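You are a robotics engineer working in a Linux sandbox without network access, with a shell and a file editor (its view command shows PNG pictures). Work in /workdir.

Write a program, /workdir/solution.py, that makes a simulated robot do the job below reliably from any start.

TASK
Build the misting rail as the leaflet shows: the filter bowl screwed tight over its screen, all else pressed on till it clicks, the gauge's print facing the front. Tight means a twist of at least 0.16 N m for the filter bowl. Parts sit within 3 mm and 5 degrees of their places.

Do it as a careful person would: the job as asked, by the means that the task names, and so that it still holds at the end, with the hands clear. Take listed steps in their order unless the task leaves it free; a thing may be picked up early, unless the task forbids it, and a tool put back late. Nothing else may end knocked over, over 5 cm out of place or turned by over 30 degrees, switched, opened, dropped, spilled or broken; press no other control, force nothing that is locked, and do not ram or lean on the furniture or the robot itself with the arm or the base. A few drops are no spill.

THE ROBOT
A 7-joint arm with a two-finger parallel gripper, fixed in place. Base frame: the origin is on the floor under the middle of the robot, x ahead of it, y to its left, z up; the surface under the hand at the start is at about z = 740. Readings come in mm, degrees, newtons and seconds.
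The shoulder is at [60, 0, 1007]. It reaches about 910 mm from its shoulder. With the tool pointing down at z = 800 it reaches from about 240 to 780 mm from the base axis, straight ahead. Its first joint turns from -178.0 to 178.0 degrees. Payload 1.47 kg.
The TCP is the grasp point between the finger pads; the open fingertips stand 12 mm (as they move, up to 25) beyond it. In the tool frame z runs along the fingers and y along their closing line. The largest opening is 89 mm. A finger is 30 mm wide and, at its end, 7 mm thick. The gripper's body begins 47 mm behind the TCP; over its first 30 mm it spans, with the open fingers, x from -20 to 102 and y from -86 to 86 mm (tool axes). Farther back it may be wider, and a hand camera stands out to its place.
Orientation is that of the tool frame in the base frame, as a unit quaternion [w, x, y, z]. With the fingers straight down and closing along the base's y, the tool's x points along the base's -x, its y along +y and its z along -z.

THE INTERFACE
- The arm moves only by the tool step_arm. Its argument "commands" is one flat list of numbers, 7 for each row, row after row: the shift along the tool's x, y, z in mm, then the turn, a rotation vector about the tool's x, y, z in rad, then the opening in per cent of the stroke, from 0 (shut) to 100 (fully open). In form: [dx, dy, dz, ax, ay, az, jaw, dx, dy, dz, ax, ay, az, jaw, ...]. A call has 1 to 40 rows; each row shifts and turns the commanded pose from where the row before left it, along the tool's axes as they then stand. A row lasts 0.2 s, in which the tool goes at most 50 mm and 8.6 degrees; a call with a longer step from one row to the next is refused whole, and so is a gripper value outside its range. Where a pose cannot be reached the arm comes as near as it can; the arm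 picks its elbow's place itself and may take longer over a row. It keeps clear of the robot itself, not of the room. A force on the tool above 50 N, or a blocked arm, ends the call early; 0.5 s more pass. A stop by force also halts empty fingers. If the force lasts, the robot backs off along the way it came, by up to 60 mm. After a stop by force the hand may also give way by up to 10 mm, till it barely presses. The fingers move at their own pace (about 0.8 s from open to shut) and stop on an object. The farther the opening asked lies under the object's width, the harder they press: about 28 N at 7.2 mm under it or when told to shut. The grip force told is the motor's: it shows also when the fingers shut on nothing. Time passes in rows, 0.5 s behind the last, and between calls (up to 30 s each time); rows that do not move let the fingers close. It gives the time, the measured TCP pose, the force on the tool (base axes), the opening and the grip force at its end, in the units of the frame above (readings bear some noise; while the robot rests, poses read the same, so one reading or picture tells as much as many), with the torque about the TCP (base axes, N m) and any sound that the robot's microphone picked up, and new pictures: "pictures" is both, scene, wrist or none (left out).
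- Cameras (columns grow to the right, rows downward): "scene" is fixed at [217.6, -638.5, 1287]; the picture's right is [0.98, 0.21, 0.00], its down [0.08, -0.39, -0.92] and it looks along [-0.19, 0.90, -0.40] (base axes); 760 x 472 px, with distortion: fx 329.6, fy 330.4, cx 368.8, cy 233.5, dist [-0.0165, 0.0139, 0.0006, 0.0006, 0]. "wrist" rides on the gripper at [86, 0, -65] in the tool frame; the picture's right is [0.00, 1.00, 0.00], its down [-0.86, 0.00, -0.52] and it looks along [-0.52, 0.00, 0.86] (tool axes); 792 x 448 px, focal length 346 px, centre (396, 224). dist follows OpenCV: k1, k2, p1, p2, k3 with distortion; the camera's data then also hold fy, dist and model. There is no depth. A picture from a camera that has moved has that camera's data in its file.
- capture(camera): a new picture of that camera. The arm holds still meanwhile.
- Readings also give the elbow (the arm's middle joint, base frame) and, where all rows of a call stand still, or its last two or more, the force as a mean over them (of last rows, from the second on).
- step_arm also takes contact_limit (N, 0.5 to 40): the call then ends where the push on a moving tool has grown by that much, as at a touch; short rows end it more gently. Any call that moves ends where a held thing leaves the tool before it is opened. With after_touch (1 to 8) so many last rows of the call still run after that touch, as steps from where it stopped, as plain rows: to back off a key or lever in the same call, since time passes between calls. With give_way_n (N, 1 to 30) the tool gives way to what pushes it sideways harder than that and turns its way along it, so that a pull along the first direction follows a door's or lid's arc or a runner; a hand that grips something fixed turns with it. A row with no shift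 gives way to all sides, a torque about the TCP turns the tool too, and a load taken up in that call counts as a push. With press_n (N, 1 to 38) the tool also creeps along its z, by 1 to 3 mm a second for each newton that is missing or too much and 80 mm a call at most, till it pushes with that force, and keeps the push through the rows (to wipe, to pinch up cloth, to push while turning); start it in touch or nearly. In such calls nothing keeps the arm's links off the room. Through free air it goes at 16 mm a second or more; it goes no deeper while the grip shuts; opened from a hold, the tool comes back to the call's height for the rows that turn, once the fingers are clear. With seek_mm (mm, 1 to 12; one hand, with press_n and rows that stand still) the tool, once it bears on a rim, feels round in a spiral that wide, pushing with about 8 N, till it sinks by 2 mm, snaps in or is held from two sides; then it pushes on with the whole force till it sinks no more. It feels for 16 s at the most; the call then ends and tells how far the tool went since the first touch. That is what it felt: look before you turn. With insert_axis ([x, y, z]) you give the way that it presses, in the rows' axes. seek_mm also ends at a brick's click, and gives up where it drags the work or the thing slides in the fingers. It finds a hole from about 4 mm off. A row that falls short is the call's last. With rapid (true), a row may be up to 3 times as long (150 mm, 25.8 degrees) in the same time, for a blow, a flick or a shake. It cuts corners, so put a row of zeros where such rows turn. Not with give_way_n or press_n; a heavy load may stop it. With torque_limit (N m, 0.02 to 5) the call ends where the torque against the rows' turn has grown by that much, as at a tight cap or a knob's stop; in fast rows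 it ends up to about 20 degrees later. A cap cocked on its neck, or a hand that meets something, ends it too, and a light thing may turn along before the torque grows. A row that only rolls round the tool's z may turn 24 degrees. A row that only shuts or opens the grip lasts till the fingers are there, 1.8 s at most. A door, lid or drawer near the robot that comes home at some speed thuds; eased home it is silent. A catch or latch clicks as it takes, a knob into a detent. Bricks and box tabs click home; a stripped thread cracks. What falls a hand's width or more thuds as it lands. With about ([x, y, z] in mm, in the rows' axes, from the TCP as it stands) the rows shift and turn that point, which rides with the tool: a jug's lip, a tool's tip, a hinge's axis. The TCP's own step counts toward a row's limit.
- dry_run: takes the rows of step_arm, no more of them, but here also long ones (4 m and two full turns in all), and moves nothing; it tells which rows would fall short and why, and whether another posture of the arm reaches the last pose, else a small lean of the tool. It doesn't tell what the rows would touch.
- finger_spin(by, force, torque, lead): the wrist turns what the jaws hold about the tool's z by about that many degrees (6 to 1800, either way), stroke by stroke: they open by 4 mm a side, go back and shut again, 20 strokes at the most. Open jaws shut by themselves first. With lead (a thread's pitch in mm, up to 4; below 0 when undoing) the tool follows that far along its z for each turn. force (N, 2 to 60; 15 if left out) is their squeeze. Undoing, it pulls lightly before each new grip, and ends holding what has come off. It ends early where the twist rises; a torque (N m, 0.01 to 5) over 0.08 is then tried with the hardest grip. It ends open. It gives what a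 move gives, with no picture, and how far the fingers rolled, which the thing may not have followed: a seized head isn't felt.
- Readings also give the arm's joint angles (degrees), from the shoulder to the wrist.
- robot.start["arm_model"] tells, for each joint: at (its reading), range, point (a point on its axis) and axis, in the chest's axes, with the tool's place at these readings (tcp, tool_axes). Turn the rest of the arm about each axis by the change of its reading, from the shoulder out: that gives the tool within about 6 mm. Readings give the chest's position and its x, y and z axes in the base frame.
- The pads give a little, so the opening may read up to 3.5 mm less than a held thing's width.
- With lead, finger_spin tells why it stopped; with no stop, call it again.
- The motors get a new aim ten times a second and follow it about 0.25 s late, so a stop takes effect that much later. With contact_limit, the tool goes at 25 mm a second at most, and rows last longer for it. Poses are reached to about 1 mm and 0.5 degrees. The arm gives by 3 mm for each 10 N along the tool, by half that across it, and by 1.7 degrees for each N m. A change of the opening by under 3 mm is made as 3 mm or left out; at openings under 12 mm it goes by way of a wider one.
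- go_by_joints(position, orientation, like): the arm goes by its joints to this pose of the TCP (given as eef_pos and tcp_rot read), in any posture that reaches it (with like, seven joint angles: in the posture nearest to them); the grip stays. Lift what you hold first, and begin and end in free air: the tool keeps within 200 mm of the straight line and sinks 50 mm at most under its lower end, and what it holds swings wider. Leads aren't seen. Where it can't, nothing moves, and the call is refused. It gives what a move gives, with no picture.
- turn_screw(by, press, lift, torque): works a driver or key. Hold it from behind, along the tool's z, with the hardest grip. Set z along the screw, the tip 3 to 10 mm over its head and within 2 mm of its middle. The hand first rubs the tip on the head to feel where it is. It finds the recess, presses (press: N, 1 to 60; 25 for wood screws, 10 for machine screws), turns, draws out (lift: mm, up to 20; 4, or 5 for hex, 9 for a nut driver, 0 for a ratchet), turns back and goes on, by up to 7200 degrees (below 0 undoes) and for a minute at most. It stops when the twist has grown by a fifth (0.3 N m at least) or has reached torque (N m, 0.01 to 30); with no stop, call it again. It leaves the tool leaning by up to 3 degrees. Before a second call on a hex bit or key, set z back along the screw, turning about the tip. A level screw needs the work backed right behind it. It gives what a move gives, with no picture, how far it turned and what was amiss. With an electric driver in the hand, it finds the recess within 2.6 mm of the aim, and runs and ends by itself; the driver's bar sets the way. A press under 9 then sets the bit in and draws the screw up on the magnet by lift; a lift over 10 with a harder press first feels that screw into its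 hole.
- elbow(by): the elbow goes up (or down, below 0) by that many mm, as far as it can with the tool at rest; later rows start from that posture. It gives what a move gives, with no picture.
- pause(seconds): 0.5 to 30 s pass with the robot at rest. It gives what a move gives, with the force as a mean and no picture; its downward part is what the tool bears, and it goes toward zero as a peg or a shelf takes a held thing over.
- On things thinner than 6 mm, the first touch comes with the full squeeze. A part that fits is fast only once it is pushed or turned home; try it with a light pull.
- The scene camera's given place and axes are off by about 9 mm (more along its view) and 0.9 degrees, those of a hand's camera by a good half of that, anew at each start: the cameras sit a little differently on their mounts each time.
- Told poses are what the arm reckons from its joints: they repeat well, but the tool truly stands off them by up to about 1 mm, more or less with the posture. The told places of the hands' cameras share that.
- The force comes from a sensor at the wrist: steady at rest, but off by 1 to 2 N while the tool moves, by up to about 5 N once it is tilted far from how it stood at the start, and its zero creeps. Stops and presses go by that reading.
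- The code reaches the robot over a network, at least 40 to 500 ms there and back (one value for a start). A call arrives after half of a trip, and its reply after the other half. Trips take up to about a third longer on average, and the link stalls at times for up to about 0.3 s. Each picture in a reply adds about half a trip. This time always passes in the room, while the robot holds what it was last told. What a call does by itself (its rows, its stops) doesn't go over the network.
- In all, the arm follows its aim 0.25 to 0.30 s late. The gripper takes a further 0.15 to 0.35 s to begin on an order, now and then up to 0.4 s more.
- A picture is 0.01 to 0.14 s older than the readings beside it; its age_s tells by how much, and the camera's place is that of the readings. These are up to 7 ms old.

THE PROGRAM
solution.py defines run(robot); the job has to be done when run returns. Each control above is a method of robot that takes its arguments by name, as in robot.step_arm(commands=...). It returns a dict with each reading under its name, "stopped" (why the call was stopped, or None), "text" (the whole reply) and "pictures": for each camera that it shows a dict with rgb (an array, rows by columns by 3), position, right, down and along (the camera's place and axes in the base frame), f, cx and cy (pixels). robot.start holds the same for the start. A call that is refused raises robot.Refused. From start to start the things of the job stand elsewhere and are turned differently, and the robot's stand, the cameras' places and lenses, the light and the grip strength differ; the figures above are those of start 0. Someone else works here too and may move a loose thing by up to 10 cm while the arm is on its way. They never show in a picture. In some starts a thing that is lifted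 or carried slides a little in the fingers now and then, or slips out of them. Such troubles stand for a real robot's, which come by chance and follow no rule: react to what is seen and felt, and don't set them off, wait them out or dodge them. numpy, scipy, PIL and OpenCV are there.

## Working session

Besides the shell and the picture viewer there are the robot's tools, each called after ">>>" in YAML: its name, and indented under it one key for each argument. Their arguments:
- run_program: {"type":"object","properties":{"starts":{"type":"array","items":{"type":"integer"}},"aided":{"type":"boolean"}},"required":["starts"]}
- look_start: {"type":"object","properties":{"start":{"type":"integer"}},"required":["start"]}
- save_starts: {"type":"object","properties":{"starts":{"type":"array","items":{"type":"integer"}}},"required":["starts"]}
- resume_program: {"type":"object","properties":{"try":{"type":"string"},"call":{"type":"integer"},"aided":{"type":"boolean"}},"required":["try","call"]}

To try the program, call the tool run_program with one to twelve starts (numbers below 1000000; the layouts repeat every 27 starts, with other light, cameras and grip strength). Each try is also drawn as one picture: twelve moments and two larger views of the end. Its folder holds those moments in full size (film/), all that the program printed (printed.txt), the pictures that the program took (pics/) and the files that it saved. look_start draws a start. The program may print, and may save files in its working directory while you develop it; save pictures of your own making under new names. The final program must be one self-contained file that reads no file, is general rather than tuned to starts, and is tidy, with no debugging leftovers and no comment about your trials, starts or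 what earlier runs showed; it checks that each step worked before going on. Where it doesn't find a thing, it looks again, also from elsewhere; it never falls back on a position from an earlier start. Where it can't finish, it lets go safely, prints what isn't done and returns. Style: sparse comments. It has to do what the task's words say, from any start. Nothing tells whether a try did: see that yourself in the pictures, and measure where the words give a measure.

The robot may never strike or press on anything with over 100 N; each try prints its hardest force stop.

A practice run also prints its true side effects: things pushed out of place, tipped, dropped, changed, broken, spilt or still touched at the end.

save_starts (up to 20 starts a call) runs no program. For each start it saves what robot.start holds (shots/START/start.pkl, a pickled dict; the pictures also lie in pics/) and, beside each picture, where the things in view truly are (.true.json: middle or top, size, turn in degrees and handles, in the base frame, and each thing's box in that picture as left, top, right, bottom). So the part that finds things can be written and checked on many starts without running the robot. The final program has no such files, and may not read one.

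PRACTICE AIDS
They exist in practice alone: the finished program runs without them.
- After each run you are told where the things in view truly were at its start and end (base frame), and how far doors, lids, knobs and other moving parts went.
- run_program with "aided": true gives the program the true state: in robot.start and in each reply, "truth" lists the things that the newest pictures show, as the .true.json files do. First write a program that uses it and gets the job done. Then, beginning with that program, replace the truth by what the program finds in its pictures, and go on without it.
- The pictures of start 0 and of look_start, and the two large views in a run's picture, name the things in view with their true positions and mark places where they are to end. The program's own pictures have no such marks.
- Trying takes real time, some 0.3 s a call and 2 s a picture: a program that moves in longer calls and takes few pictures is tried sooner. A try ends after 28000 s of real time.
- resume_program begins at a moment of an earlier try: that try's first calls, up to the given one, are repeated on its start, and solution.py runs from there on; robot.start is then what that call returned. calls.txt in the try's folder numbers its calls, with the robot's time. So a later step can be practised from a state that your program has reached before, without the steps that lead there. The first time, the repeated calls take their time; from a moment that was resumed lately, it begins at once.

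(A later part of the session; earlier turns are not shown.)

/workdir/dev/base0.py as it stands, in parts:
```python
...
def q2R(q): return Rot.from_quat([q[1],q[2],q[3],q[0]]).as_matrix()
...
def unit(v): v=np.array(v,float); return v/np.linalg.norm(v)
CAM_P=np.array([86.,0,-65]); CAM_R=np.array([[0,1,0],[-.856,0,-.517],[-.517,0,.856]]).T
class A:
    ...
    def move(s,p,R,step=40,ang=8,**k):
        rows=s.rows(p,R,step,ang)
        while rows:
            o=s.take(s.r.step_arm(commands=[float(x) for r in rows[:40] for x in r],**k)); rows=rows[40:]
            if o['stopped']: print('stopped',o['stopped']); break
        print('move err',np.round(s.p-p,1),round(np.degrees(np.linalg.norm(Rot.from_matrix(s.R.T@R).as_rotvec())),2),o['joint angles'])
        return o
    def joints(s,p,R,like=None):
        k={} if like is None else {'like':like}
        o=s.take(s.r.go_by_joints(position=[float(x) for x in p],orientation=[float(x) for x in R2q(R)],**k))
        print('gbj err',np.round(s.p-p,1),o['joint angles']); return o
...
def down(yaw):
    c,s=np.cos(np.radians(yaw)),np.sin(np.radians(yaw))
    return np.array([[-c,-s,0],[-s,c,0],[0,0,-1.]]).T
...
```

```bash
cd /workdir; cat > dev/hand.py <<'E'
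import sys; sys.path.insert(0,'dev')
from base0 import *
L=pickle.load(open('runs/008_start22/L.pkl','rb'))
out=[]
for o,plane in zip(L,'xyyyx'):
    pic=o['pictures']['scene']; p=np.array(o['eef_pos']);R=q2R(o['tcp_rot'])
    u,z=np.meshgrid(np.arange(-150,150,.8),np.arange(-300,50,.8))
    T=np.stack([u if plane=='x' else 0*u,u if plane=='y' else 0*u,z],-1)
    W=T@R.T+p-pic['position']
    x=W@pic['right']/(W@pic['along']);y=W@pic['down']/(W@pic['along'])
    im=cv2.remap(pic['rgb'][...,::-1],(x*pic['f']+pic['cx']).astype('f'),(y*pic['fy']+pic['cy']).astype('f'),cv2.INTER_CUBIC)
    im=(255*(im/255.)**.6).astype(np.uint8).copy()
    for g in range(-150,150,50): cv2.line(im,(int((g+150)/.8),0),(int((g+150)/.8),999),(0,0,255) if g==0 else (0,200,0),1)
    for g in range(-300,50,50): cv2.line(im,(0,int((g+300)/.8)),(999,int((g+300)/.8)),(0,0,255) if g==0 else (0,200,0),1)
    out.append(im); print(o['gripper_width'],R.T@(pic['position']-p))
cv2.imwrite('pics/m.png',np.vstack([np.hstack([out[i] for i in (0,1,2,4)]),np.hstack([cv2.resize(L[i]['pictures']['wrist']['rgb'][...,::-1],(750,424)) for i in (2,3)])]))
E
python3 dev/hand.py
```

```text
88.8 [-9.63124192e-02 -4.43955484e+02 -3.50786514e+02]
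88.8 [-444.18485368   -0.92117779 -350.80224799]
20.8 [-443.56138822   -1.24609838 -351.58923777]
0.0 [-443.56138822   -1.24609838 -351.58923777]
88.8 [   0.44438993  442.94912093 -351.73339162]
```

View /workdir/pics/m.png

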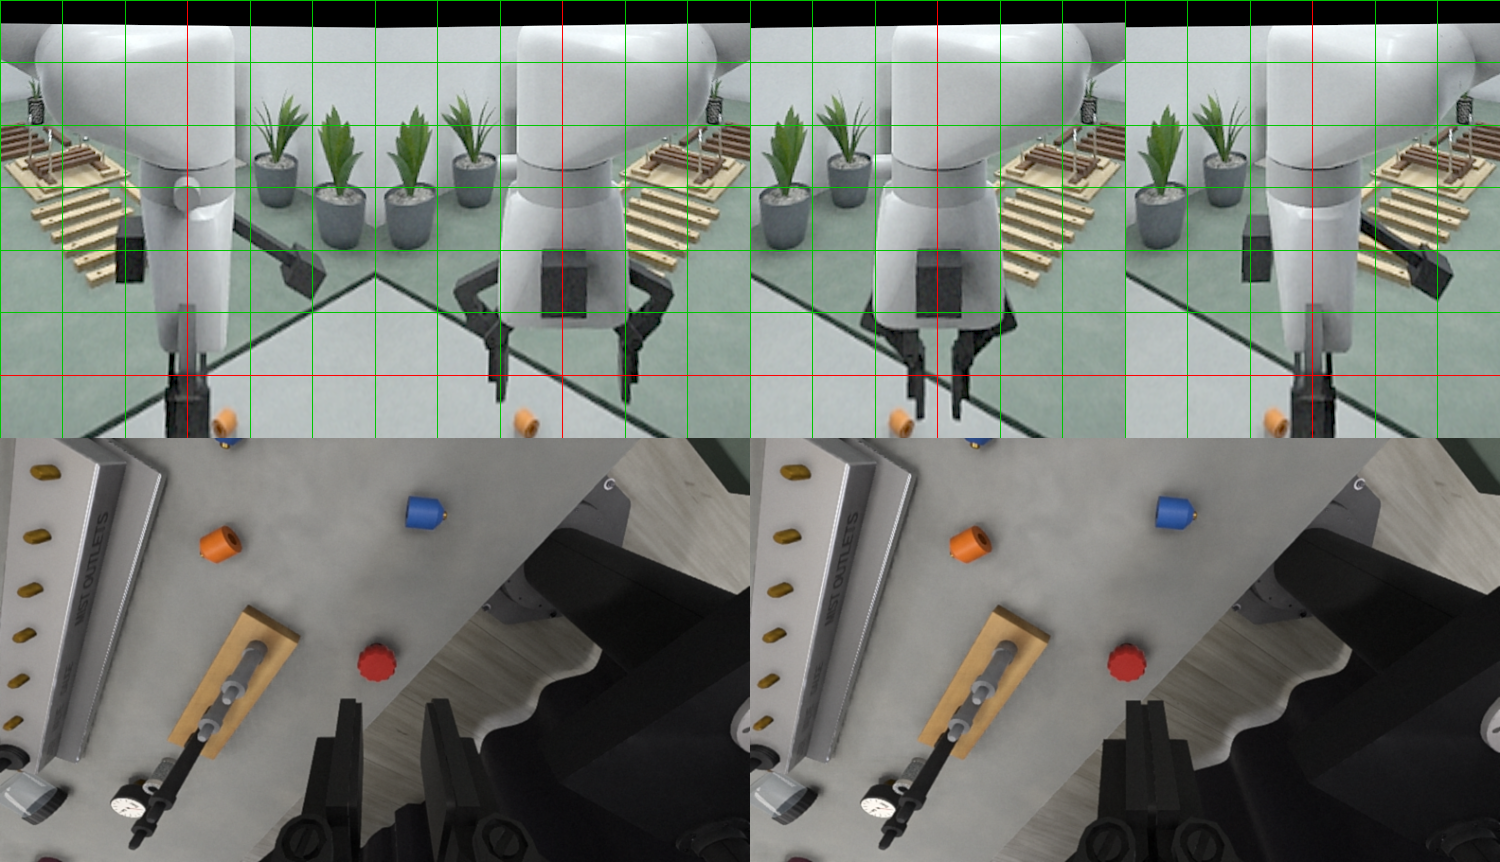

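```bash
cd /workdir; cat dev/base0.py > solution.py; cat >> solution.py <<'E'
def run(robot):
    a=A(robot); L=[]
    def view(t,yaw,dist,tilt=0,zmin=830,off=0):
        R=down(yaw)@Rot.from_rotvec([0,np.radians(tilt),0]).as_matrix()
        al=unit(R@CAM_R[:,2]+off*R@CAM_R[:,1])
        p=np.array(t,float)-al*dist-R@CAM_P
        if p[2]<zmin: p=p-al*(zmin-p[2])/-al[2]
        az=np.degrees(np.arctan2(p[1],p[0]-60)); j7=(az-yaw)%360-180
        if abs(j7)>150: print('skip',t,yaw); return
        try:
            a.move([a.p[0],a.p[1],max(950,a.p[2])],a.R); a.joints([p[0],p[1],max(950,p[2])],R,like=[az,10,0,110,0,60,j7]); a.move(p,R)
        except robot.Refused as e: print('refused',e); return
        L.append(dict(robot.step_arm(commands=[0,0,0,0,0,0,100]*3,pictures='wrist')))
    a.joints([300,420,1050],down(-110),like=[60,0,0,90,0,90,0])
    for yaw in(-200,-120,-40): view([301,501,780],yaw,260,zmin=900)
    view([301,501,780],-120,300,tilt=30,zmin=900)
    for yaw in(-171,-81,-10): view([420,520,785],yaw,120,zmin=825,off=.25)
    for yaw in(-171,-81,9): view([190,484,785],yaw,120,zmin=825,off=.25)
    for yaw in(-170,-80,10): view([68,569,759],yaw,130,zmin=805)
    for yaw in(-170,-80,30): view([-10,590,755],yaw,140,zmin=800,off=.3)
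    for yaw in(-170,-110,-50): view([132,314,760],yaw,125,zmin=795,off=.4)
    for yaw in(-200,-140,-60): view([583,370,750],yaw,115,zmin=785,off=.2)
    for yaw in(-205,-115,-25): view([381,357,810],yaw,190,zmin=890,off=.2)
    pickle.dump(L,open('L.pkl','wb'))
E
```

```text
(no output)
```

>>> run_program:
  starts: [2]

```text
start 2: the program ran to its end; ended at 183 s after 101 calls; force stops 0; side effects: none; picture: runs/009_start2/film.png
truly, at the start (base frame, mm): mist manifold middle [301.0, 501.0, 768.0], turned -171.0 degrees; filter screen middle [-11.0, 559.0, 757.0], turned -84.0 degrees; filter bowl middle [68.0, 569.0, 759.0], turned 10.0 degrees; valve wheel middle [-10.0, 621.0, 753.0], turned -34.0 degrees; pressure gauge middle [132.0, 314.0, 755.0], turned 46.0 degrees; long riser middle [321.0, 385.0, 808.0], turned -25.0 degrees; blue nozzle middle [525.0, 478.0, 750.0], turned -87.0 degrees; short riser middle [441.0, 329.0, 788.0], turned -25.0 degrees; orange nozzle middle [580.0, 399.0, 750.0], turned -64.0 degrees; short riser middle [401.0, 347.0, 788.0], turned -25.0 degrees; orange nozzle middle [587.0, 343.0, 750.0], turned -2.0 degrees; long riser middle [361.0, 366.0, 808.0], turned -25.0 degrees; blue nozzle middle [521.0, 295.0, 750.0], turned -18.0 degrees; peg strip middle [381.0, 357.0, 753.0], turned -25.0 degrees; misting rail leaflet middle [378.0, 720.0, 873.0], turned 2.0 degrees
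truly, at the end (base frame, mm): mist manifold middle [301.0, 501.0, 768.0], turned -171.0 degrees; filter screen middle [-11.0, 559.0, 757.0], turned -84.0 degrees; filter bowl middle [68.0, 569.0, 759.0], turned 10.0 degrees; valve wheel middle [-10.0, 621.0, 753.0], turned -34.0 degrees; pressure gauge middle [132.0, 314.0, 755.0], turned 46.0 degrees; long riser middle [321.0, 385.0, 808.0], turned -25.0 degrees; blue nozzle middle [525.0, 478.0, 750.0], turned -87.0 degrees; short riser middle [441.0, 329.0, 788.0], turned -25.0 degrees; orange nozzle middle [580.0, 399.0, 750.0], turned -64.0 degrees; orange nozzle middle [587.0, 343.0, 750.0], turned -2.0 degrees; long riser middle [361.0, 366.0, 808.0], turned -25.0 degrees; blue nozzle middle [521.0, 295.0, 750.0], turned -18.0 degrees; peg strip middle [381.0, 357.0, 753.0], turned -25.0 degrees; misting rail leaflet middle [378.0, 720.0, 873.0], turned 2.0 degrees
rr [ 0.1  0.2 -0.4] [93.4, 25.7, 0.0, 85.4, 0.0, 69.0, 83.3]
move err [ 0.4  0.1 -0.1] 0.25 [92.6, 35.7, 0.8, 95.5, -0.7, 49.0, 83.7]
move err [-0.2 -1.6 -0.1] 0.5 [91.9, 25.2, 1.8, 86.3, -0.9, 68.4, 84.2]
gbj err [ 0.5  0.6 -0.2] [94.9, 33.2, 3.0, 74.0, -1.7, 72.9, -2.0]
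move err [ 0.2 -0.5 -0.3] 0.24 [95.5, 41.6, 2.0, 85.5, -1.7, 53.1, -1.8]
move err [-0.5 -0.9  0. ] 0.0 [94.4, 32.7, 3.7, 74.7, -2.1, 72.7, -1.6]
gbj err [0.2 0.  0.1] [96.9, 22.1, 3.8, 91.0, -1.6, 66.8, -109.0]
move err [-0.7 -0.3  1. ] 0.12 [97.5, 32.7, 2.9, 100.5, -2.2, 47.0, -108.5]
move err [ 1.4 -0.4 -1.4] 0.16 [95.0, 22.4, 6.0, 90.7, -2.4, 67.2, -108.5]
gbj err [ 0.1 -0.4  0. ] [66.2, -23.9, 3.3, 143.1, 1.7, 60.7, 58.6]
move err [-0.2 -0.2  0.2] 0.39 [64.2, -3.9, 6.0, 154.5, 0.3, 29.6, 60.0]
move err [ 0.6 -0.4 -0.2] 0.28 [66.5, -23.9, 3.2, 143.1, 1.2, 60.7, 58.8]
gbj err [-0.1 -0.2  0.3] [76.4, -18.5, 0.0, 138.6, -0.3, 59.9, 6.6]
move err [-0.6  0.5  0.1] 0.24 [74.8, 0.4, 1.5, 149.6, 0.3, 30.2, 5.7]
move err [ 0.7 -1.3 -0.7] 0.34 [73.1, -18.7, 2.7, 138.9, 1.3, 59.6, 4.8]
gbj err [ 0.4  0.4 -0.2] [83.0, -21.8, 0.1, 141.4, -0.1, 60.2, -46.8]
move err [-0.7 -0.3  0.5] 0.33 [81.5, -2.5, 1.7, 152.9, 0.5, 29.7, -47.5]
move err [ 0.  -1.1 -0.9] 0.38 [83.4, -22.2, -0.2, 141.9, 0.1, 60.2, -47.2]
gbj err [ 0.4 -0.8  0.2] [35.5, 36.7, -1.1, 68.3, 0.7, 75.1, 54.6]
move err [ 0.2  1.3 -0.4] 0.23 [35.6, 45.9, -0.9, 80.7, 0.6, 53.3, 54.7]
move err [-0.2 -0.7 -0.5] 0.0 [35.6, 36.6, -0.9, 68.6, 0.4, 74.7, 54.7]
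gbj err [ 0.  -0.3 -0.3] [33.6, 37.2, 2.6, 67.5, -1.6, 75.2, -4.1]
move err [ 0.2 -0.2  0.8] 0.12 [34.7, 46.2, 0.8, 80.0, -0.7, 53.7, -4.3]
move err [ 0.   0.8 -0.2] 0.15 [34.4, 37.2, 1.5, 67.5, -0.9, 75.1, -4.3]
gbj err [-0.1 -0.   0.5] [34.8, 35.7, 1.5, 69.8, -0.8, 74.3, -83.7]
move err [ 0.5 -0.3 -0.2] 0.28 [33.8, 45.4, 2.5, 81.5, -2.2, 53.3, -83.4]
move err [-0.6 -0.1 -1.1] 0.16 [33.0, 36.1, 4.1, 69.5, -2.4, 74.7, -83.3]
gbj err [ 0.4 -0.1  0.3] [47.4, 5.9, -4.6, 112.8, 0.2, 61.3, 67.6]
move err [ 0.1  0.5 -0.2] 0.42 [46.8, 10.1, -4.1, 117.9, 1.4, 52.1, 66.7]
move err [-0.9  0.   0.5] 0.16 [46.5, 5.8, -3.8, 112.8, 0.9, 61.4, 67.2]
gbj err [ 0.1  0.6 -0.1] [48.3, 11.4, 1.4, 105.8, -0.3, 62.8, -15.4]
move err [ 0.1 -0.6  0.3] 0.42 [47.9, 15.0, 1.7, 111.2, -0.6, 53.9, -14.7]
move err [-0.3 -0.3 -0.6] 0.0 [47.5, 11.1, 2.1, 106.2, -0.5, 62.7, -14.7]
gbj err [ 0.5 -0.2  0.5] [43.9, 0.8, 9.6, 118.8, -0.1, 60.3, -101.4]
move err [-0.4  0.  -0.3] 0.13 [43.7, 5.2, 10.0, 124.3, -1.1, 50.6, -100.6]
```

```bash
cd /workdir; cat > dev/cal.py <<'E'
import sys; sys.path.insert(0,'dev')
from base0 import *
from scipy.optimize import least_squares
L=pickle.load(open('runs/009_start2/L.pkl','rb'))
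def rv(v): return Rot.from_rotvec(v).as_matrix()
class V:
    def __init__(s,o):
        p=o['pictures']['wrist']; s.rgb=p['rgb']; s.tp=np.array(p['position']); A=np.array([p['right'],p['down'],p['along']]).T
        u,_,vt=np.linalg.svd(A); s.tR=u@vt; s.f=p['f']; s.c=np.array([p['cx'],p['cy']])-.5
        g=cv2.GaussianBlur(np.sqrt(s.rgb.astype('f')+4)*16,(0,0),.7); s.g=g
        s.free=np.ones(g.shape[:2],np.uint8); s.free[298:,130:285]=0; s.free[298:,530:690]=0
    def cam(s,P,k=None):
        pos=s.tp+s.tR@np.array([P['tx'],P['ty'],P['tz']]); R=s.tR@rv(np.radians([P['rx'],P['ry'],P['rz']]))
        return pos,R
    def proj(s,P,X):
        pos,R=s.cam(P); c=(X-pos)@R; xy=c[:,:2]/c[:,2:]; return xy*(1+P['k1']*.01*(xy**2).sum(1,keepdims=True))*(s.f+P['df'])+s.c
VS=[V(o) for o in L]
def outline(prof,c,rims=None):
    prof=np.array(prof,float); pts=[];tan=[];ok=[]
    ph=np.linspace(0,2*np.pi,40,endpoint=False); cs=np.c_[np.cos(ph),np.sin(ph),0*ph]
    for r,z in list(prof)+(rims or []):
        pts.append(cs*r+[0,0,z]); tan.append(np.c_[-cs[:,1],cs[:,0],0*ph]); ok.append(np.ones(40,bool))
    rho=np.hypot(*c[:2]); pc=np.arctan2(c[1],c[0])
    for (r0,z0),(r1,z1) in zip(prof,prof[1:]):
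        if abs(z1-z0)<.05: continue
        k=(r0+(r1-r0)/(z1-z0)*(c[2]-z0))/rho; t=np.linspace(.1,.9,10)
        for sg in(-1,1):
            a=pc+sg*np.arccos(np.clip(k,-1,1)); e=np.array([np.cos(a),np.sin(a),0])
            A=e*r0+[0,0,z0];B=e*r1+[0,0,z1]
            pts.append(A+t[:,None]*(B-A)); tan.append(np.tile(unit(B-A),(10,1))); ok.append(np.full(10,abs(k)<1))
    pts=np.vstack(pts);tan=np.vstack(tan);ok=np.concatenate(ok)
    d=c-pts; d/=np.linalg.norm(d,axis=1)[:,None]
    q=pts[:,None]+d[:,None]*np.geomspace(.4,90,30)[None,:,None]
    r=np.interp(q[...,2],prof[:,1]+np.arange(len(prof))*1e-6,prof[:,0],0,0)
    ok&=~(np.hypot(q[...,0],q[...,1])<r-.12).any(1)
    return pts,tan,ok
def lie(yaw): 
    a=np.radians(yaw); return np.array([[0,0,-1],[-np.sin(a),np.cos(a),0],[np.cos(a),np.sin(a),0]]).T
P=dict(tx=0,ty=0,tz=0,rx=0,ry=0,rz=0,df=0,k1=0,mx=301,my=501,myaw=-171,top=776,sr=4,sh=11,sc=1.5,scr=2.7,s0=-148,s1=-90,s2=-34,s3=19,s4=63,s5=107,s6=151,br=15,bh=8,pr=5,ph=21,pc=2,pcr=3.3)
def man(P):
    a=np.radians(P['myaw']);u=np.array([np.cos(a),np.sin(a),0]);o=np.array([P['mx'],P['my'],P['top']])
    sp=[(P['sr'],0),(P['sr'],P['sh']-P['sc']),(P['scr'],P['sh'])]
    hd=[(P['br'],0),(P['br'],P['bh']),(P['pr'],P['bh']),(P['pr'],P['ph']-P['pc']),(P['pcr'],P['ph'])]
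    return [(hd if i==0 else sp,None,o+u*P[f's{i}'],np.eye(3)) for i in range(7)]
def edges(v,uv,n,w):
    t=np.arange(-w-1,w+1.01,.25); m=(uv[:,None]+n[:,None]*t[None,:,None]).astype('f')
    s=cv2.remap(v.g,m[...,0],m[...,1],cv2.INTER_CUBIC)
    g=np.linalg.norm(s[:,4:]-s[:,:-4],axis=2); t=t[2:-2]
    pk=(g[:,1:-1]>=g[:,:-2])&(g[:,1:-1]>g[:,2:]); sc=np.minimum(g[:,1:-1],25)*pk*np.exp(-(t[1:-1]/w)**2)
    i=sc.argmax(1)+1; j=np.arange(len(i)); a,b,c=g[j,i-1],g[j,i],g[j,i+1]
    return t[i]+.125*(a-c)/np.minimum(a-2*b+c,-1e-6), b*(sc.max(1)>0)
def pts_of(P,model,v):
    out=[];c=v.cam(P)[0]
    for prof,rims,o,R in model(P):
        p,t,ok=outline(prof,(c-o)@R,rims); out.append((p@R.T+o,t@R.T,ok))
    return [np.concatenate(x) for x in zip(*out)]
def fit(P,free,model,views,ws=(8,5,3,2,1.5,1.5),maxd=330):
    P=dict(P);P0=dict(P)
    for w in ws:
        Js=[];rs=[];Ws=[]
        for v in views:
            X,T,ok=pts_of(P,model,v); pos,R=v.cam(P); ok&=((X-pos)@R[:,2]>20)&(np.linalg.norm(X-pos,axis=1)<maxd)
            uv=v.proj(P,X); ok&=(uv[:,0]>10)&(uv[:,0]<781)&(uv[:,1]>10)&(uv[:,1]<437)
            if ok.sum()<5: continue
            ok[ok]&=v.free[uv[ok,1].astype(int),uv[ok,0].astype(int)]>0
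            if ok.sum()<5: continue
            d=v.proj(P,X+T*.1)[ok]-uv[ok]; n=np.c_[-d[:,1],d[:,0]]/np.linalg.norm(d,axis=1)[:,None]
            r,g=edges(v,uv[ok],n,w); J=[]
            for k in free:
                Q=dict(P);Q[k]+=.01; J.append(((v.proj(Q,pts_of(Q,model,v)[0])[ok]-uv[ok])*n).sum(1)/.01)
            Js.append(np.array(J).T);rs.append(r);Ws.append(np.clip((g-3)/12,0,1))
        J=np.vstack(Js);r=np.concatenate(rs);W=np.concatenate(Ws);dx=np.zeros(len(free))
        for _ in range(5):
            e=r-J@dx; w2=W/(1+(e/(w/3))**2); dx=np.linalg.solve(J.T@(J*w2[:,None])+.3*np.eye(len(free)),J.T@(w2*r))
        for k,d in zip(free,dx): P[k]+=d
    print('rms',np.sqrt((w2*e**2).sum()/w2.sum()).round(2),{k:round(float(P[k]),2) for k in free})
    return P
def draw(P,model,views,fn,sc=3,cols=3,sz=170,centre=None):
    T=[]
    for v in views:
        X,_,ok=pts_of(P,model,v); uv=v.proj(P,X[ok]); c=uv.mean(0) if centre is None else v.proj(P,np.array([centre],float))[0]
        M=np.array([[sc,0,sc*(sz/2-c[0])],[0,sc,sc*(sz/2-c[1])]])
        im=cv2.warpAffine((255*(v.rgb[...,::-1]/255.)**.7).astype(np.uint8),M,(int(sz*sc),int(sz*sc)),flags=cv2.INTER_CUBIC)
        for p in uv@M[:,:2].T+M[:,2]: cv2.circle(im,(int(p[0]*8),int(p[1]*8)),6,(0,255,0),-1,cv2.LINE_AA,3)
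        T.append(im)
    while len(T)%cols: T.append(0*T[0])
    im=np.vstack([np.hstack(T[i:i+cols]) for i in range(0,len(T),cols)])
    if fn: cv2.imwrite(fn,im)
    return im
if __name__=='__main__':
    print(len(VS))
    # coarse: brass blobs
    def blobs(v):
        f=v.rgb.astype('f')+8; m=((f[...,0]-f[...,2])/f.sum(2)>.25)&(f[...,1]/f[...,0]>.62)
        n,l,st,c=cv2.connectedComponentsWithStats(m.astype(np.uint8)); return c[1:][(st[1:,4]>30)&(st[1:,4]<1500)]
    B=[blobs(v) for v in VS[:10]]
    ks=['tx','ty','tz','rx','ry','rz','mx','my','myaw','top','s1','s2','s3','s4','s5']
    def res(x):
        Q=dict(P);Q.update(zip(ks,x));r=[]
        X=np.array([m[2] for m in man(Q)[1:]])+[0,0,5.5]
        for v,b in zip(VS,B):
            uv=v.proj(Q,X); d=uv[:,None]-b[None]; d=d[np.arange(6),np.linalg.norm(d,axis=2).argmin(1)]
            r.append(d.ravel())
        return np.concatenate(r+[(x-[P[k] for k in ks])*.05])
    x=np.array([P[k] for k in ks],float)
    for fs in(15,5,1): x=least_squares(res,x,loss='cauchy',f_scale=fs).x
    P.update(zip(ks,x)); print({k:round(P[k],2) for k in ks})
    P=fit(P,ks+['s0'],man,VS[:10],ws=(6,4,3))
    P=fit(P,[k for k in P if k not in('s6','df','k1')],man,VS[:10],ws=(3,3,2,2,1.5,1.5))
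    fit(P,[k for k in P if k not in('s6',)],man,VS[:10],ws=(2,1.5,1.5))
    pickle.dump(P,open('dev/P.pkl','wb'))
    cv2.imwrite('pics/m.png',np.vstack([draw(P,man,VS[4:7],None,centre=[430,521,783],sz=220,sc=2.3),draw(P,man,VS[7:10],None,centre=[175,481,783],sz=220,sc=2.3)]))
E
time python3 dev/cal.py
```

```text
25
{'tx': np.float64(-3.32), 'ty': np.float64(114.82), 'tz': np.float64(-191.85), 'rx': np.float64(0.3), 'ry': np.float64(-0.13), 'rz': np.float64(0.17), 'mx': np.float64(297.52), 'my': np.float64(501.79), 'myaw': np.float64(-170.89), 'top': np.float64(1000.34), 's1': np.float64(-79.93), 's2': np.float64(-24.9), 's3': np.float64(25.12), 's4': np.float64(67.23), 's5': np.float64(109.03)}
rms 0.79 {'tx': -3.32, 'ty': 115.67, 'tz': -192.85, 'rx': 0.41, 'ry': -0.12, 'rz': 0.14, 'mx': 297.76, 'my': 501.84, 'myaw': -170.86, 'top': 1002.04, 's1': -79.73, 's2': -24.74, 's3': 24.9, 's4': 67.21, 's5': 109.09, 's0': -147.96}
rms 0.47 {'tx': -3.08, 'ty': 114.9, 'tz': -192.66, 'rx': 0.25, 'ry': -0.25, 'rz': 0.15, 'mx': 297.43, 'my': 501.91, 'myaw': -170.86, 'top': 1001.38, 'sr': 3.86, 'sh': 11.73, 'sc': 3.43, 'scr': 2.54, 's0': -148.29, 's1': -79.95, 's2': -24.83, 's3': 25.14, 's4': 67.19, 's5': 109.01, 'br': 15.63, 'bh': 7.28, 'pr': 5.05, 'ph': 20.1, 'pc': 0.78, 'pcr': 3.35}
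rms 0.45 {'tx': -2.91, 'ty': 114.05, 'tz': -193.78, 'rx': 0.2, 'ry': -0.29, 'rz': 0.2, 'df': 4.5, 'k1': 0.35, 'mx': 297.42, 'my': 501.97, 'myaw': -170.85, 'top': 999.86, 'sr': 3.86, 'sh': 11.92, 'sc': 3.9, 'scr': 2.56, 's0': -148.09, 's1': -79.84, 's2': -24.46, 's3': 25.25, 's4': 67.03, 's5': 108.9, 'br': 15.71, 'bh': 7.11, 'pr': 5.17, 'ph': 20.04, 'pc': 0.83, 'pcr': 3.05}
real	0m8.023s
user	0m8.903s
sys	0m0.192s
```

View /workdir/pics/m.png

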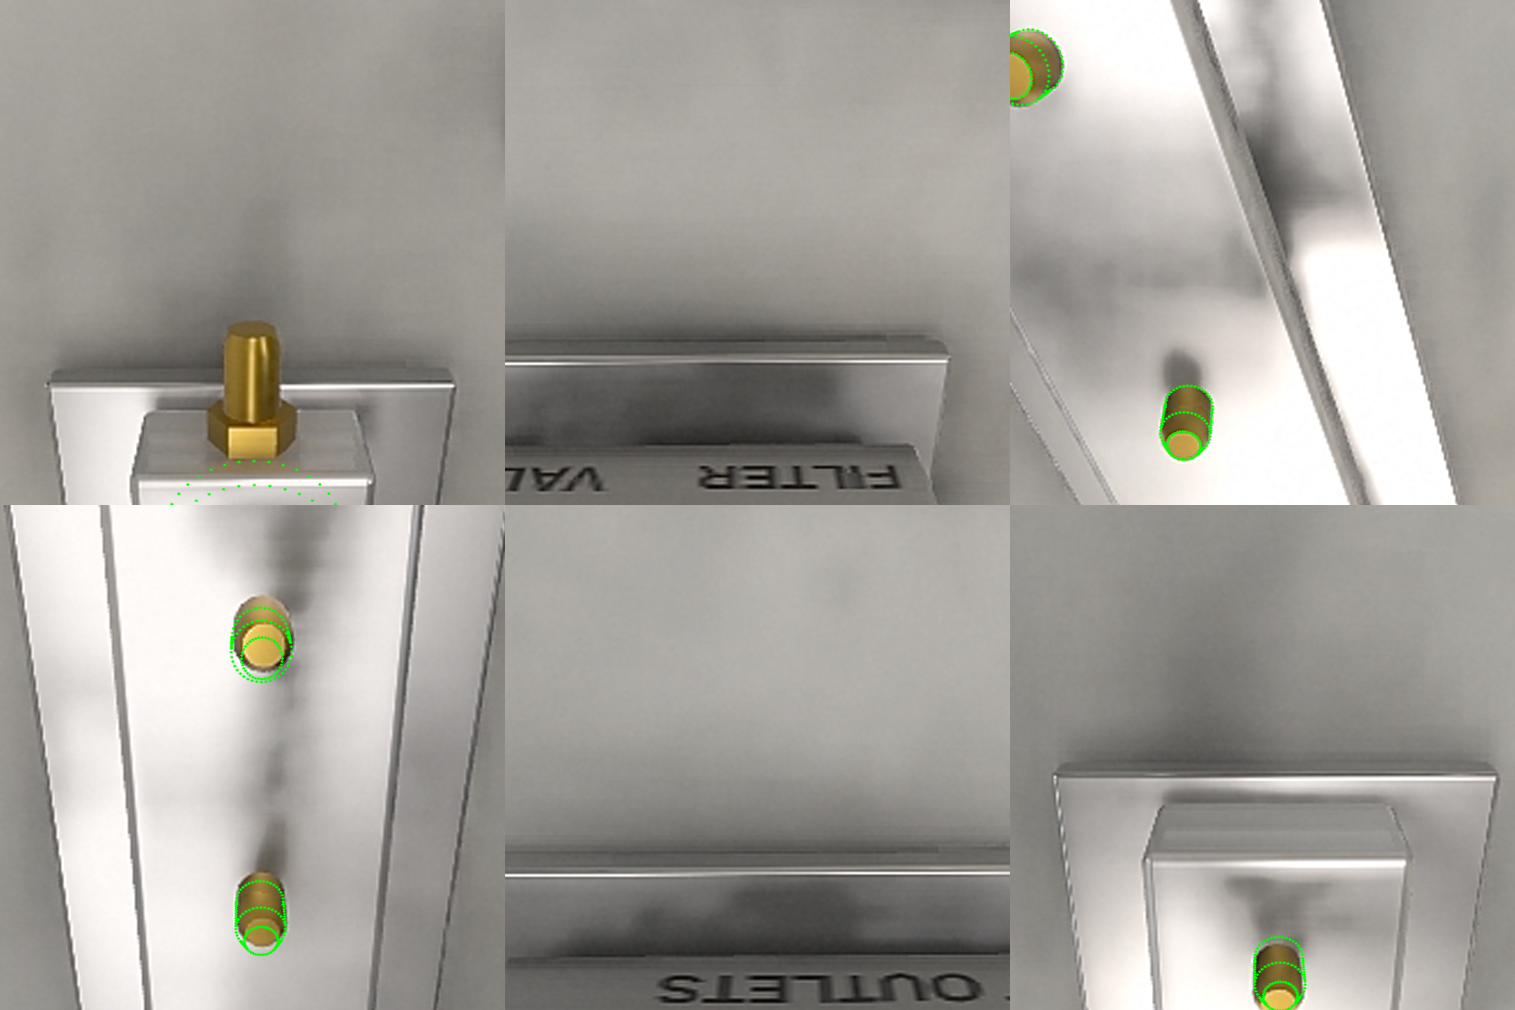

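```bash
cd /workdir; sed -i "s/ks=\['tx','ty','tz','rx','ry','rz','mx','my','myaw','top',/ks=['tx','ty','tz','rx','ry','rz','mx','my','myaw',/; s/k not in('s6','df','k1')/k not in('s6','df','k1','top')/; s/{k:round(P\[k\],2) for/{k:round(float(P[k]),2) for/" dev/cal.py; time python3 dev/cal.py
```

```text
25
{'tx': -3.1, 'ty': -1.32, 'tz': 0.13, 'rx': 0.27, 'ry': -0.1, 'rz': 0.15, 'mx': 297.46, 'my': 502.24, 'myaw': -170.85, 's1': -80.07, 's2': -25.08, 's3': 25.09, 's4': 67.07, 's5': 108.99}
rms 0.61 {'tx': -3.2, 'ty': -1.44, 'tz': 0.53, 'rx': 0.35, 'ry': -0.06, 'rz': 0.13, 'mx': 297.54, 'my': 502.26, 'myaw': -170.83, 's1': -80.06, 's2': -24.99, 's3': 24.89, 's4': 67.1, 's5': 109.07, 's0': -148.62}
rms 0.34 {'tx': -3.24, 'ty': -1.14, 'tz': 0.14, 'rx': 0.38, 'ry': -0.04, 'rz': 0.14, 'mx': 297.56, 'my': 502.23, 'myaw': -170.84, 'sr': 3.85, 'sh': 11.89, 'sc': 3.06, 'scr': 2.57, 's0': -148.64, 's1': -80.05, 's2': -24.98, 's3': 24.9, 's4': 67.09, 's5': 109.04, 'br': 15.58, 'bh': 7.87, 'pr': 5.02, 'ph': 22.18, 'pc': 2.81, 'pcr': 4.08}
rms 0.34 {'tx': -3.23, 'ty': -1.17, 'tz': -0.02, 'rx': 0.37, 'ry': -0.05, 'rz': 0.14, 'df': 0.75, 'k1': -0.1, 'mx': 297.59, 'my': 502.23, 'myaw': -170.83, 'top': 775.92, 'sr': 3.85, 'sh': 11.91, 'sc': 3.06, 'scr': 2.57, 's0': -148.68, 's1': -80.02, 's2': -24.94, 's3': 24.96, 's4': 67.12, 's5': 109.04, 'br': 15.57, 'bh': 7.77, 'pr': 4.8, 'ph': 22.16, 'pc': 4.23, 'pcr': 3.99}
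real	0m7.858s
user	0m8.845s
sys	0m0.144s
```

View /workdir/pics/m.png

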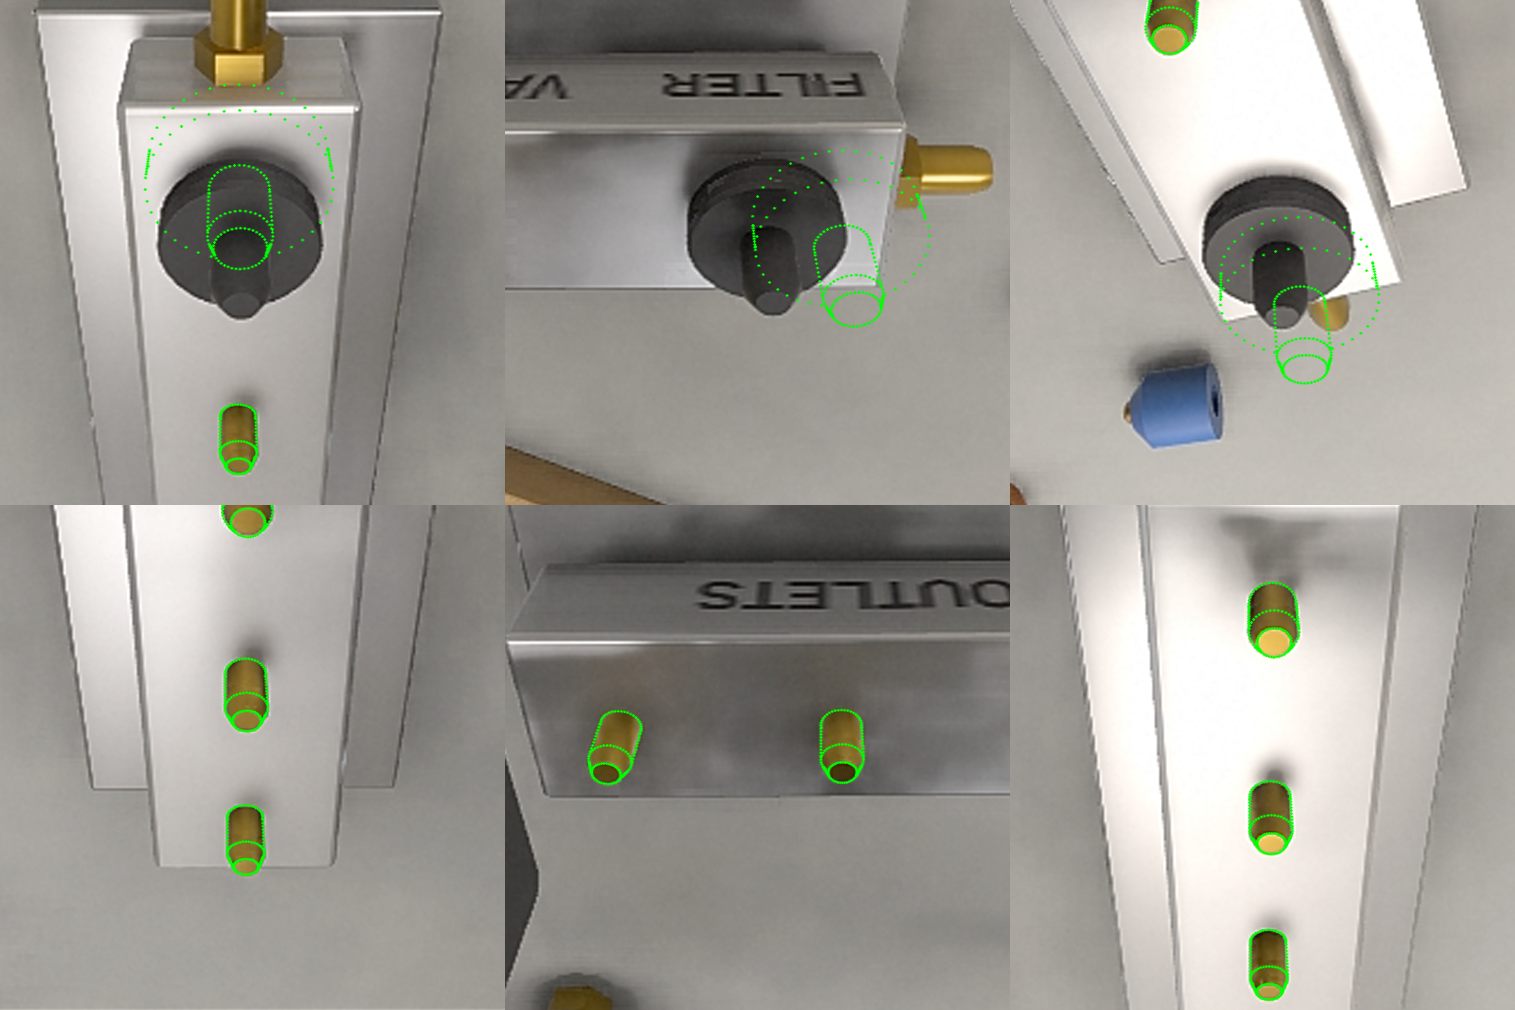

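```bash
cd /workdir; cat > dev/cal2.py <<'E'
import sys; sys.path.insert(0,'dev')
from cal import *
P=pickle.load(open('dev/P.pkl','rb')); P.update(s0=-135.5,br=14.5,bh=8,pr=5,ph=21,pc=3,pcr=3.2)
P=fit(P,['s0'],man,VS[:7],ws=(8,5,3))
P=fit(P,'s0 br bh pr ph pc pcr'.split(),man,VS[:7],ws=(3,2,2,1.5))
rows=[draw(P,man,VS[4:7],None,centre=[431,524,785],sz=130,sc=3)]
I=np.eye(3)
# nozzles
P.update(n1x=580,n1y=399,n1a=-64,n2x=587,n2y=343,n2a=-2,n3x=525,n3y=478,n3a=-87,nr=10,nl=19,nc=25,ncr=4,nt=27,ntr=1.5,nh=4,nz=750,nb=2.6)
def noz(P):
    out=[]
    for k in '123':
        R=lie(P[f'n{k}a']); out.append(([(P['nr'],0),(P['nr'],P['nl']),(P['ncr'],P['nc']),(P['nb'],P['nc']),(P['ntr'],P['nt'])],[(P['nh'],0)],np.array([P[f'n{k}x'],P[f'n{k}y'],P['nz']])-13.5*R[:,2],R))
    return out
pk=[f'n{k}{c}' for k in '123' for c in 'xya']
draw(P,noz,VS[19:22],'pics/n0.png',centre=[583,380,750],sz=330,sc=1.5)
P=fit(P,pk,noz,VS[19:22],ws=(8,5,3))
P=fit(P,pk+'nr nl nc ncr nt ntr nh nz nb'.split(),noz,VS[19:22],ws=(3,2,2,1.5))
rows.append(draw(P,noz,VS[19:22],None,centre=[580,399,750],sz=130,sc=3))
pickle.dump(P,open('dev/P2.pkl','wb'))
def raw(vs,c,sz): return draw(P,man,vs,None,centre=c,sz=sz,sc=390/sz)
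rows2=[raw(VS[10:13],[68,569,759],200),raw(VS[13:16],[-10,621,753],150),raw(VS[16:19],[132,314,755],150)]
cv2.imwrite('pics/m.png',np.vstack(rows+[r[:390,:1170] for r in rows2]))
E
python3 dev/cal2.py
```

```text
rms 0.5 {'s0': -135.09}
rms 0.36 {'s0': -135.11, 'br': 14.16, 'bh': 7.7, 'pr': 4.85, 'ph': 20.9, 'pc': 3.27, 'pcr': 3.0}
rms 0.64 {'n1x': 579.97, 'n1y': 401.11, 'n1a': -64.29, 'n2x': 586.58, 'n2y': 344.37, 'n2a': -2.55, 'n3x': 524.26, 'n3y': 479.24, 'n3a': -85.96}
rms 0.32 {'n1x': 579.92, 'n1y': 401.13, 'n1a': -64.54, 'n2x': 586.52, 'n2y': 344.39, 'n2a': -2.17, 'n3x': 524.14, 'n3y': 479.44, 'n3a': -86.68, 'nr': 9.99, 'nl': 19.0, 'nc': 25.9, 'ncr': 3.02, 'nt': 27.0, 'ntr': 1.88, 'nh': 4.27, 'nz': 749.99, 'nb': 2.82}
```

View /workdir/pics/m.png

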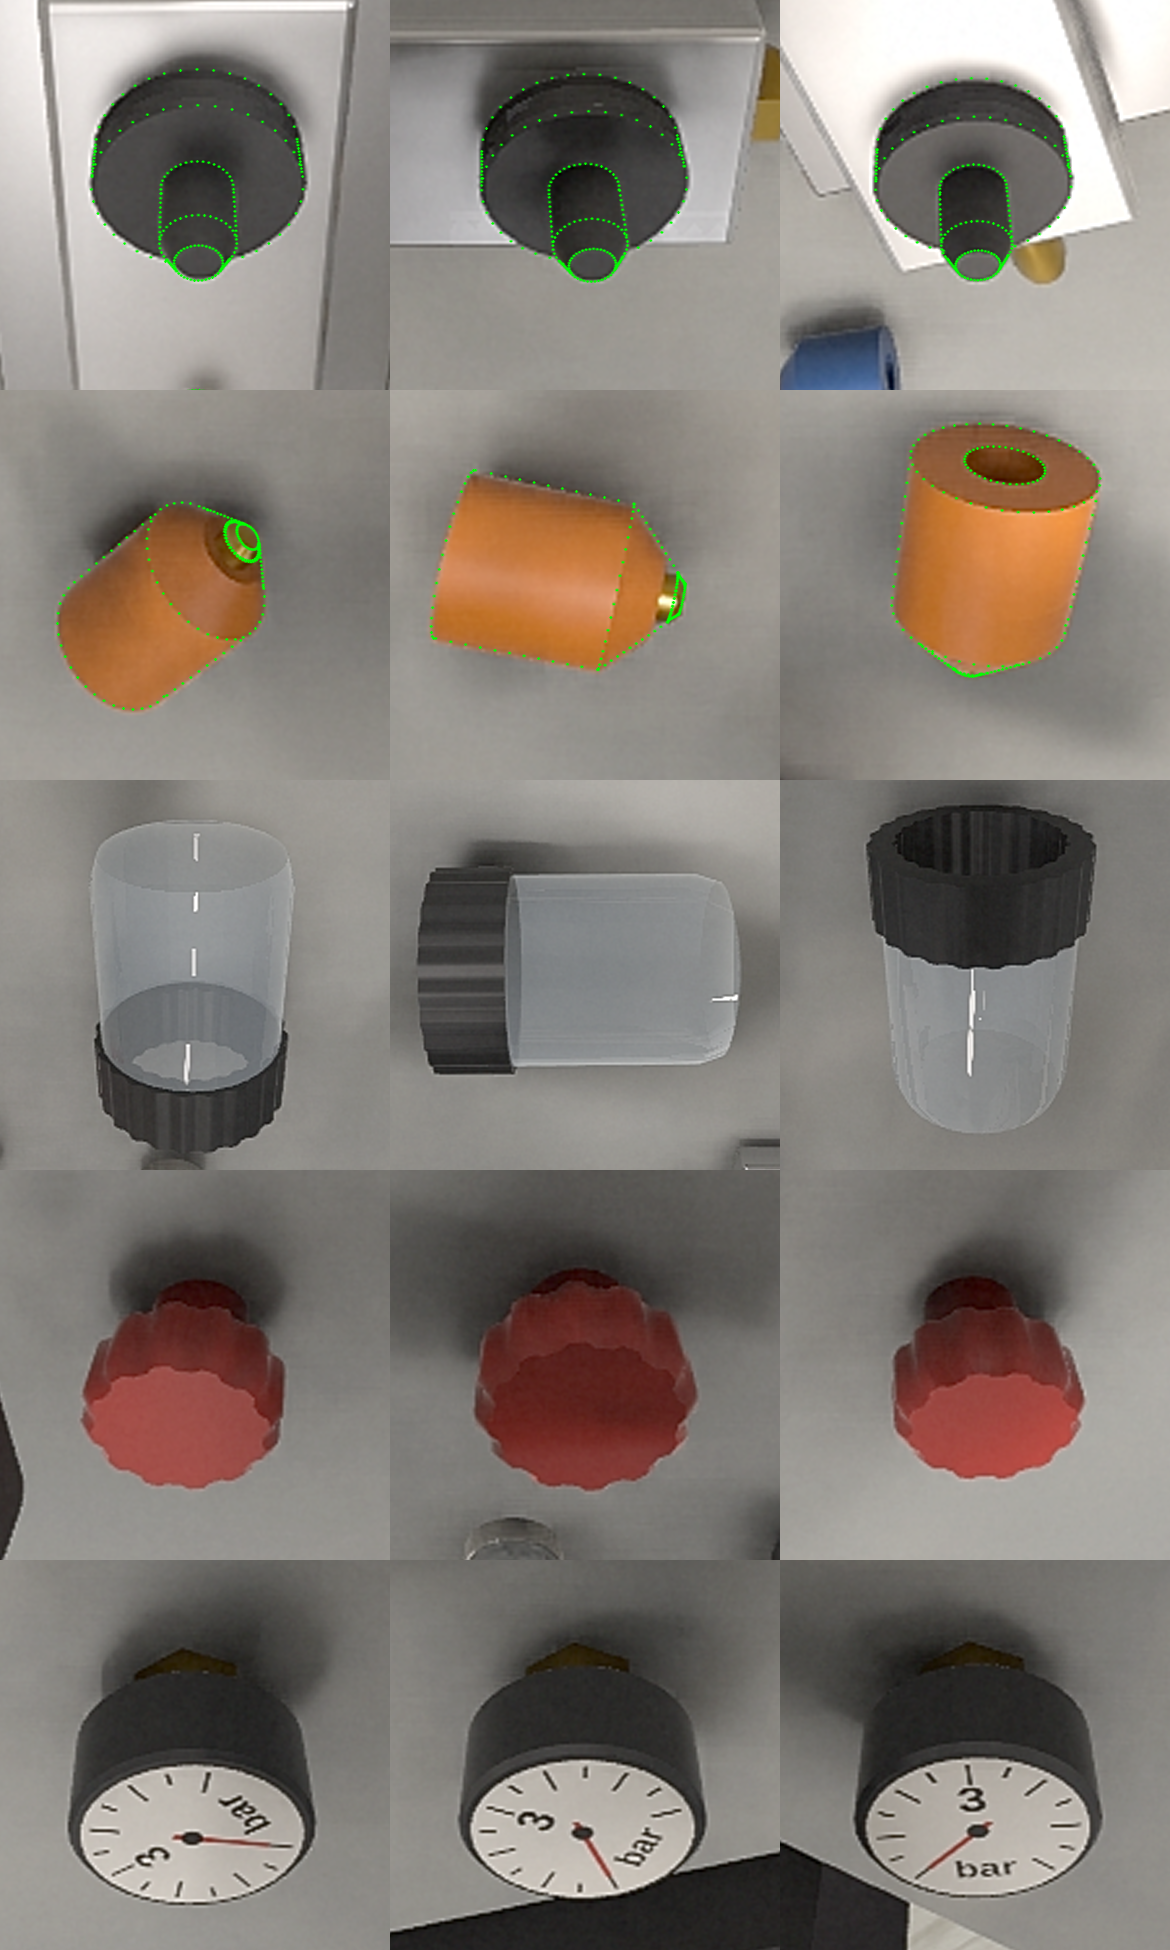

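```bash
cd /workdir; cat > dev/cal3.py <<'E'
import sys; sys.path.insert(0,'dev')
from cal import *
P=pickle.load(open('dev/P2.pkl','rb')); I=np.eye(3); rows=[]
P.update(bx=68,by=570,ba=10,bz=759,b_r=18.7,b_h=15,b_g=17,b_l=49,b_t=14,b_i=15,b_L=54)
def bowl(P):
    R=lie(P['ba']); return [([(P['b_r'],0),(P['b_r'],P['b_h']),(P['b_g'],P['b_h']),(P['b_g'],P['b_l']),(P['b_t'],P['b_L'])],[(P['b_i'],0)],np.array([P['bx'],P['by'],P['bz']])-27*R[:,2],R)]
P=fit(P,'bx by ba'.split(),bowl,VS[10:16],ws=(8,5,3)); P=fit(P,'bx by ba bz b_r b_h b_g b_l b_t b_i b_L'.split(),bowl,VS[10:16],ws=(4,3,2,2))
rows.append(draw(P,bowl,VS[10:13],None,sz=200,sc=1.6)[:320,:960])
P.update(vx=-10,vy=622,v_s=9,v_h=14,v_r=16,v_l=23,v_t=13.5,v_L=26)
def valve(P): return [([(P['v_s'],0),(P['v_s'],P['v_h']),(P['v_r'],P['v_h']),(P['v_r'],P['v_l']),(P['v_t'],P['v_L'])],None,np.array([P['vx'],P['vy'],740]),I)]
P=fit(P,'vx vy'.split(),valve,VS[10:16],ws=(8,5,3)); P=fit(P,'vx vy v_s v_h v_r v_l v_t v_L'.split(),valve,VS[10:16],ws=(6,4,3,3))
rows.append(draw(P,valve,VS[13:16],None,sz=128,sc=2.5))
P.update(gx=132,gy=315,g_s=10,g_h=14,g_r=20,g_l=28.5,g_t=18.3,g_L=30)
def gauge(P): return [([(P['g_s'],0),(P['g_s'],P['g_h']),(P['g_r'],P['g_h']),(P['g_r'],P['g_l']),(P['g_t'],P['g_L'])],None,np.array([P['gx'],P['gy'],740]),I)]
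P=fit(P,'gx gy'.split(),gauge,VS[16:19],ws=(8,5,3)); P=fit(P,'gx gy g_s g_h g_r g_l g_t g_L'.split(),gauge,VS[16:19]+VS[:4],ws=(6,4,3,2))
rows.append(draw(P,gauge,VS[16:19],None,sz=160,sc=2))
P.update(sx=-11,sy=560,s_r=9.5,s_a=5,s_m=9,s_b=29,s_L=34,s_i=5.3)
def screen(P): return [([(P['s_r'],0),(P['s_r'],P['s_a']),(P['s_m'],P['s_a']),(P['s_m'],P['s_b']),(P['s_r'],P['s_b']),(P['s_r'],P['s_L'])],[(P['s_i'],P['s_L'])],np.array([P['sx'],P['sy'],740]),I)]
P=fit(P,'sx sy'.split(),screen,VS[10:16],ws=(8,5,3)); P=fit(P,'sx sy s_r s_a s_m s_b s_L s_i'.split(),screen,VS[10:16],ws=(4,3,2,2))
rows.append(draw(P,screen,VS[13:16],None,sz=160,sc=2))
P.update(px=381,py=358,pa=-25,pp=44,r_z=755,r_c=8.5,r_a=14,r_t=7,r_u=7,r_d=8.5,r_L=95,r_S=55,r_sh=12)
def riser(P):
    a=np.radians(P['pa']);u=np.array([np.cos(a),np.sin(a),0]);out=[]
    for i,Lz in enumerate([P['r_L']]*2+[P['r_S']]*2):
        out.append(([(P['r_c'],0),(P['r_c'],P['r_a']),(P['r_t'],P['r_a']),(P['r_t'],Lz-P['r_u']),(P['r_d'],Lz-P['r_u']),(P['r_d'],Lz),(3.85,Lz),(3.85,Lz+P['r_sh']-3),(2.57,Lz+P['r_sh'])],None,np.array([P['px'],P['py'],P['r_z']])+u*(i-1.5)*P['pp'],I))
    return out
vs=VS[22:25]+VS[:4]
P=fit(P,'px py pa'.split(),riser,vs,ws=(8,5,3)); P=fit(P,'px py pa pp r_z r_c r_a r_t r_u r_d r_L r_S r_sh'.split(),riser,vs,ws=(5,4,3,2,2))
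A=np.vstack(rows)
B=draw(P,riser,VS[22:25],None,sz=320,sc=2,cols=1,centre=[381,357,810])
B=np.vstack([B[:640],B[640:1280]])
cv2.imwrite('pics/m.png',np.hstack([A,B]))
pickle.dump(P,open('dev/P3.pkl','wb'))
E
python3 dev/cal3.py
```

```text
rms 0.95 {'bx': 67.09, 'by': 570.05, 'ba': 10.87}
rms 0.42 {'bx': 67.44, 'by': 569.76, 'ba': 10.42, 'bz': 758.76, 'b_r': 19.41, 'b_h': 13.92, 'b_g': 18.02, 'b_l': 48.07, 'b_t': 16.55, 'b_i': 14.86, 'b_L': 52.55}
rms 0.83 {'vx': -10.64, 'vy': 621.59}
rms 0.69 {'vx': -10.72, 'vy': 621.63, 'v_s': 8.83, 'v_h': 14.67, 'v_r': 16.32, 'v_l': 23.02, 'v_t': 14.24, 'v_L': 26.3}
rms 0.58 {'gx': 131.48, 'gy': 314.86}
rms 0.31 {'gx': 131.41, 'gy': 314.87, 'g_s': 10.21, 'g_h': 13.61, 'g_r': 19.91, 'g_l': 28.71, 'g_t': 17.87, 'g_L': 30.12}
rms 0.69 {'sx': -12.01, 'sy': 560.25}
rms 0.45 {'sx': -12.11, 'sy': 560.17, 's_r': 9.67, 's_a': 5.0, 's_m': 9.51, 's_b': 28.41, 's_L': 33.98, 's_i': 5.58}
rms 0.74 {'px': 380.52, 'py': 358.35, 'pa': -24.93}
rms 0.41 {'px': 380.51, 'py': 358.34, 'pa': -24.94, 'pp': 43.94, 'r_z': 754.88, 'r_c': 8.44, 'r_a': 12.85, 'r_t': 6.37, 'r_u': 6.36, 'r_d': 7.91, 'r_L': 95.02, 'r_S': 55.14, 'r_sh': 12.06}
```

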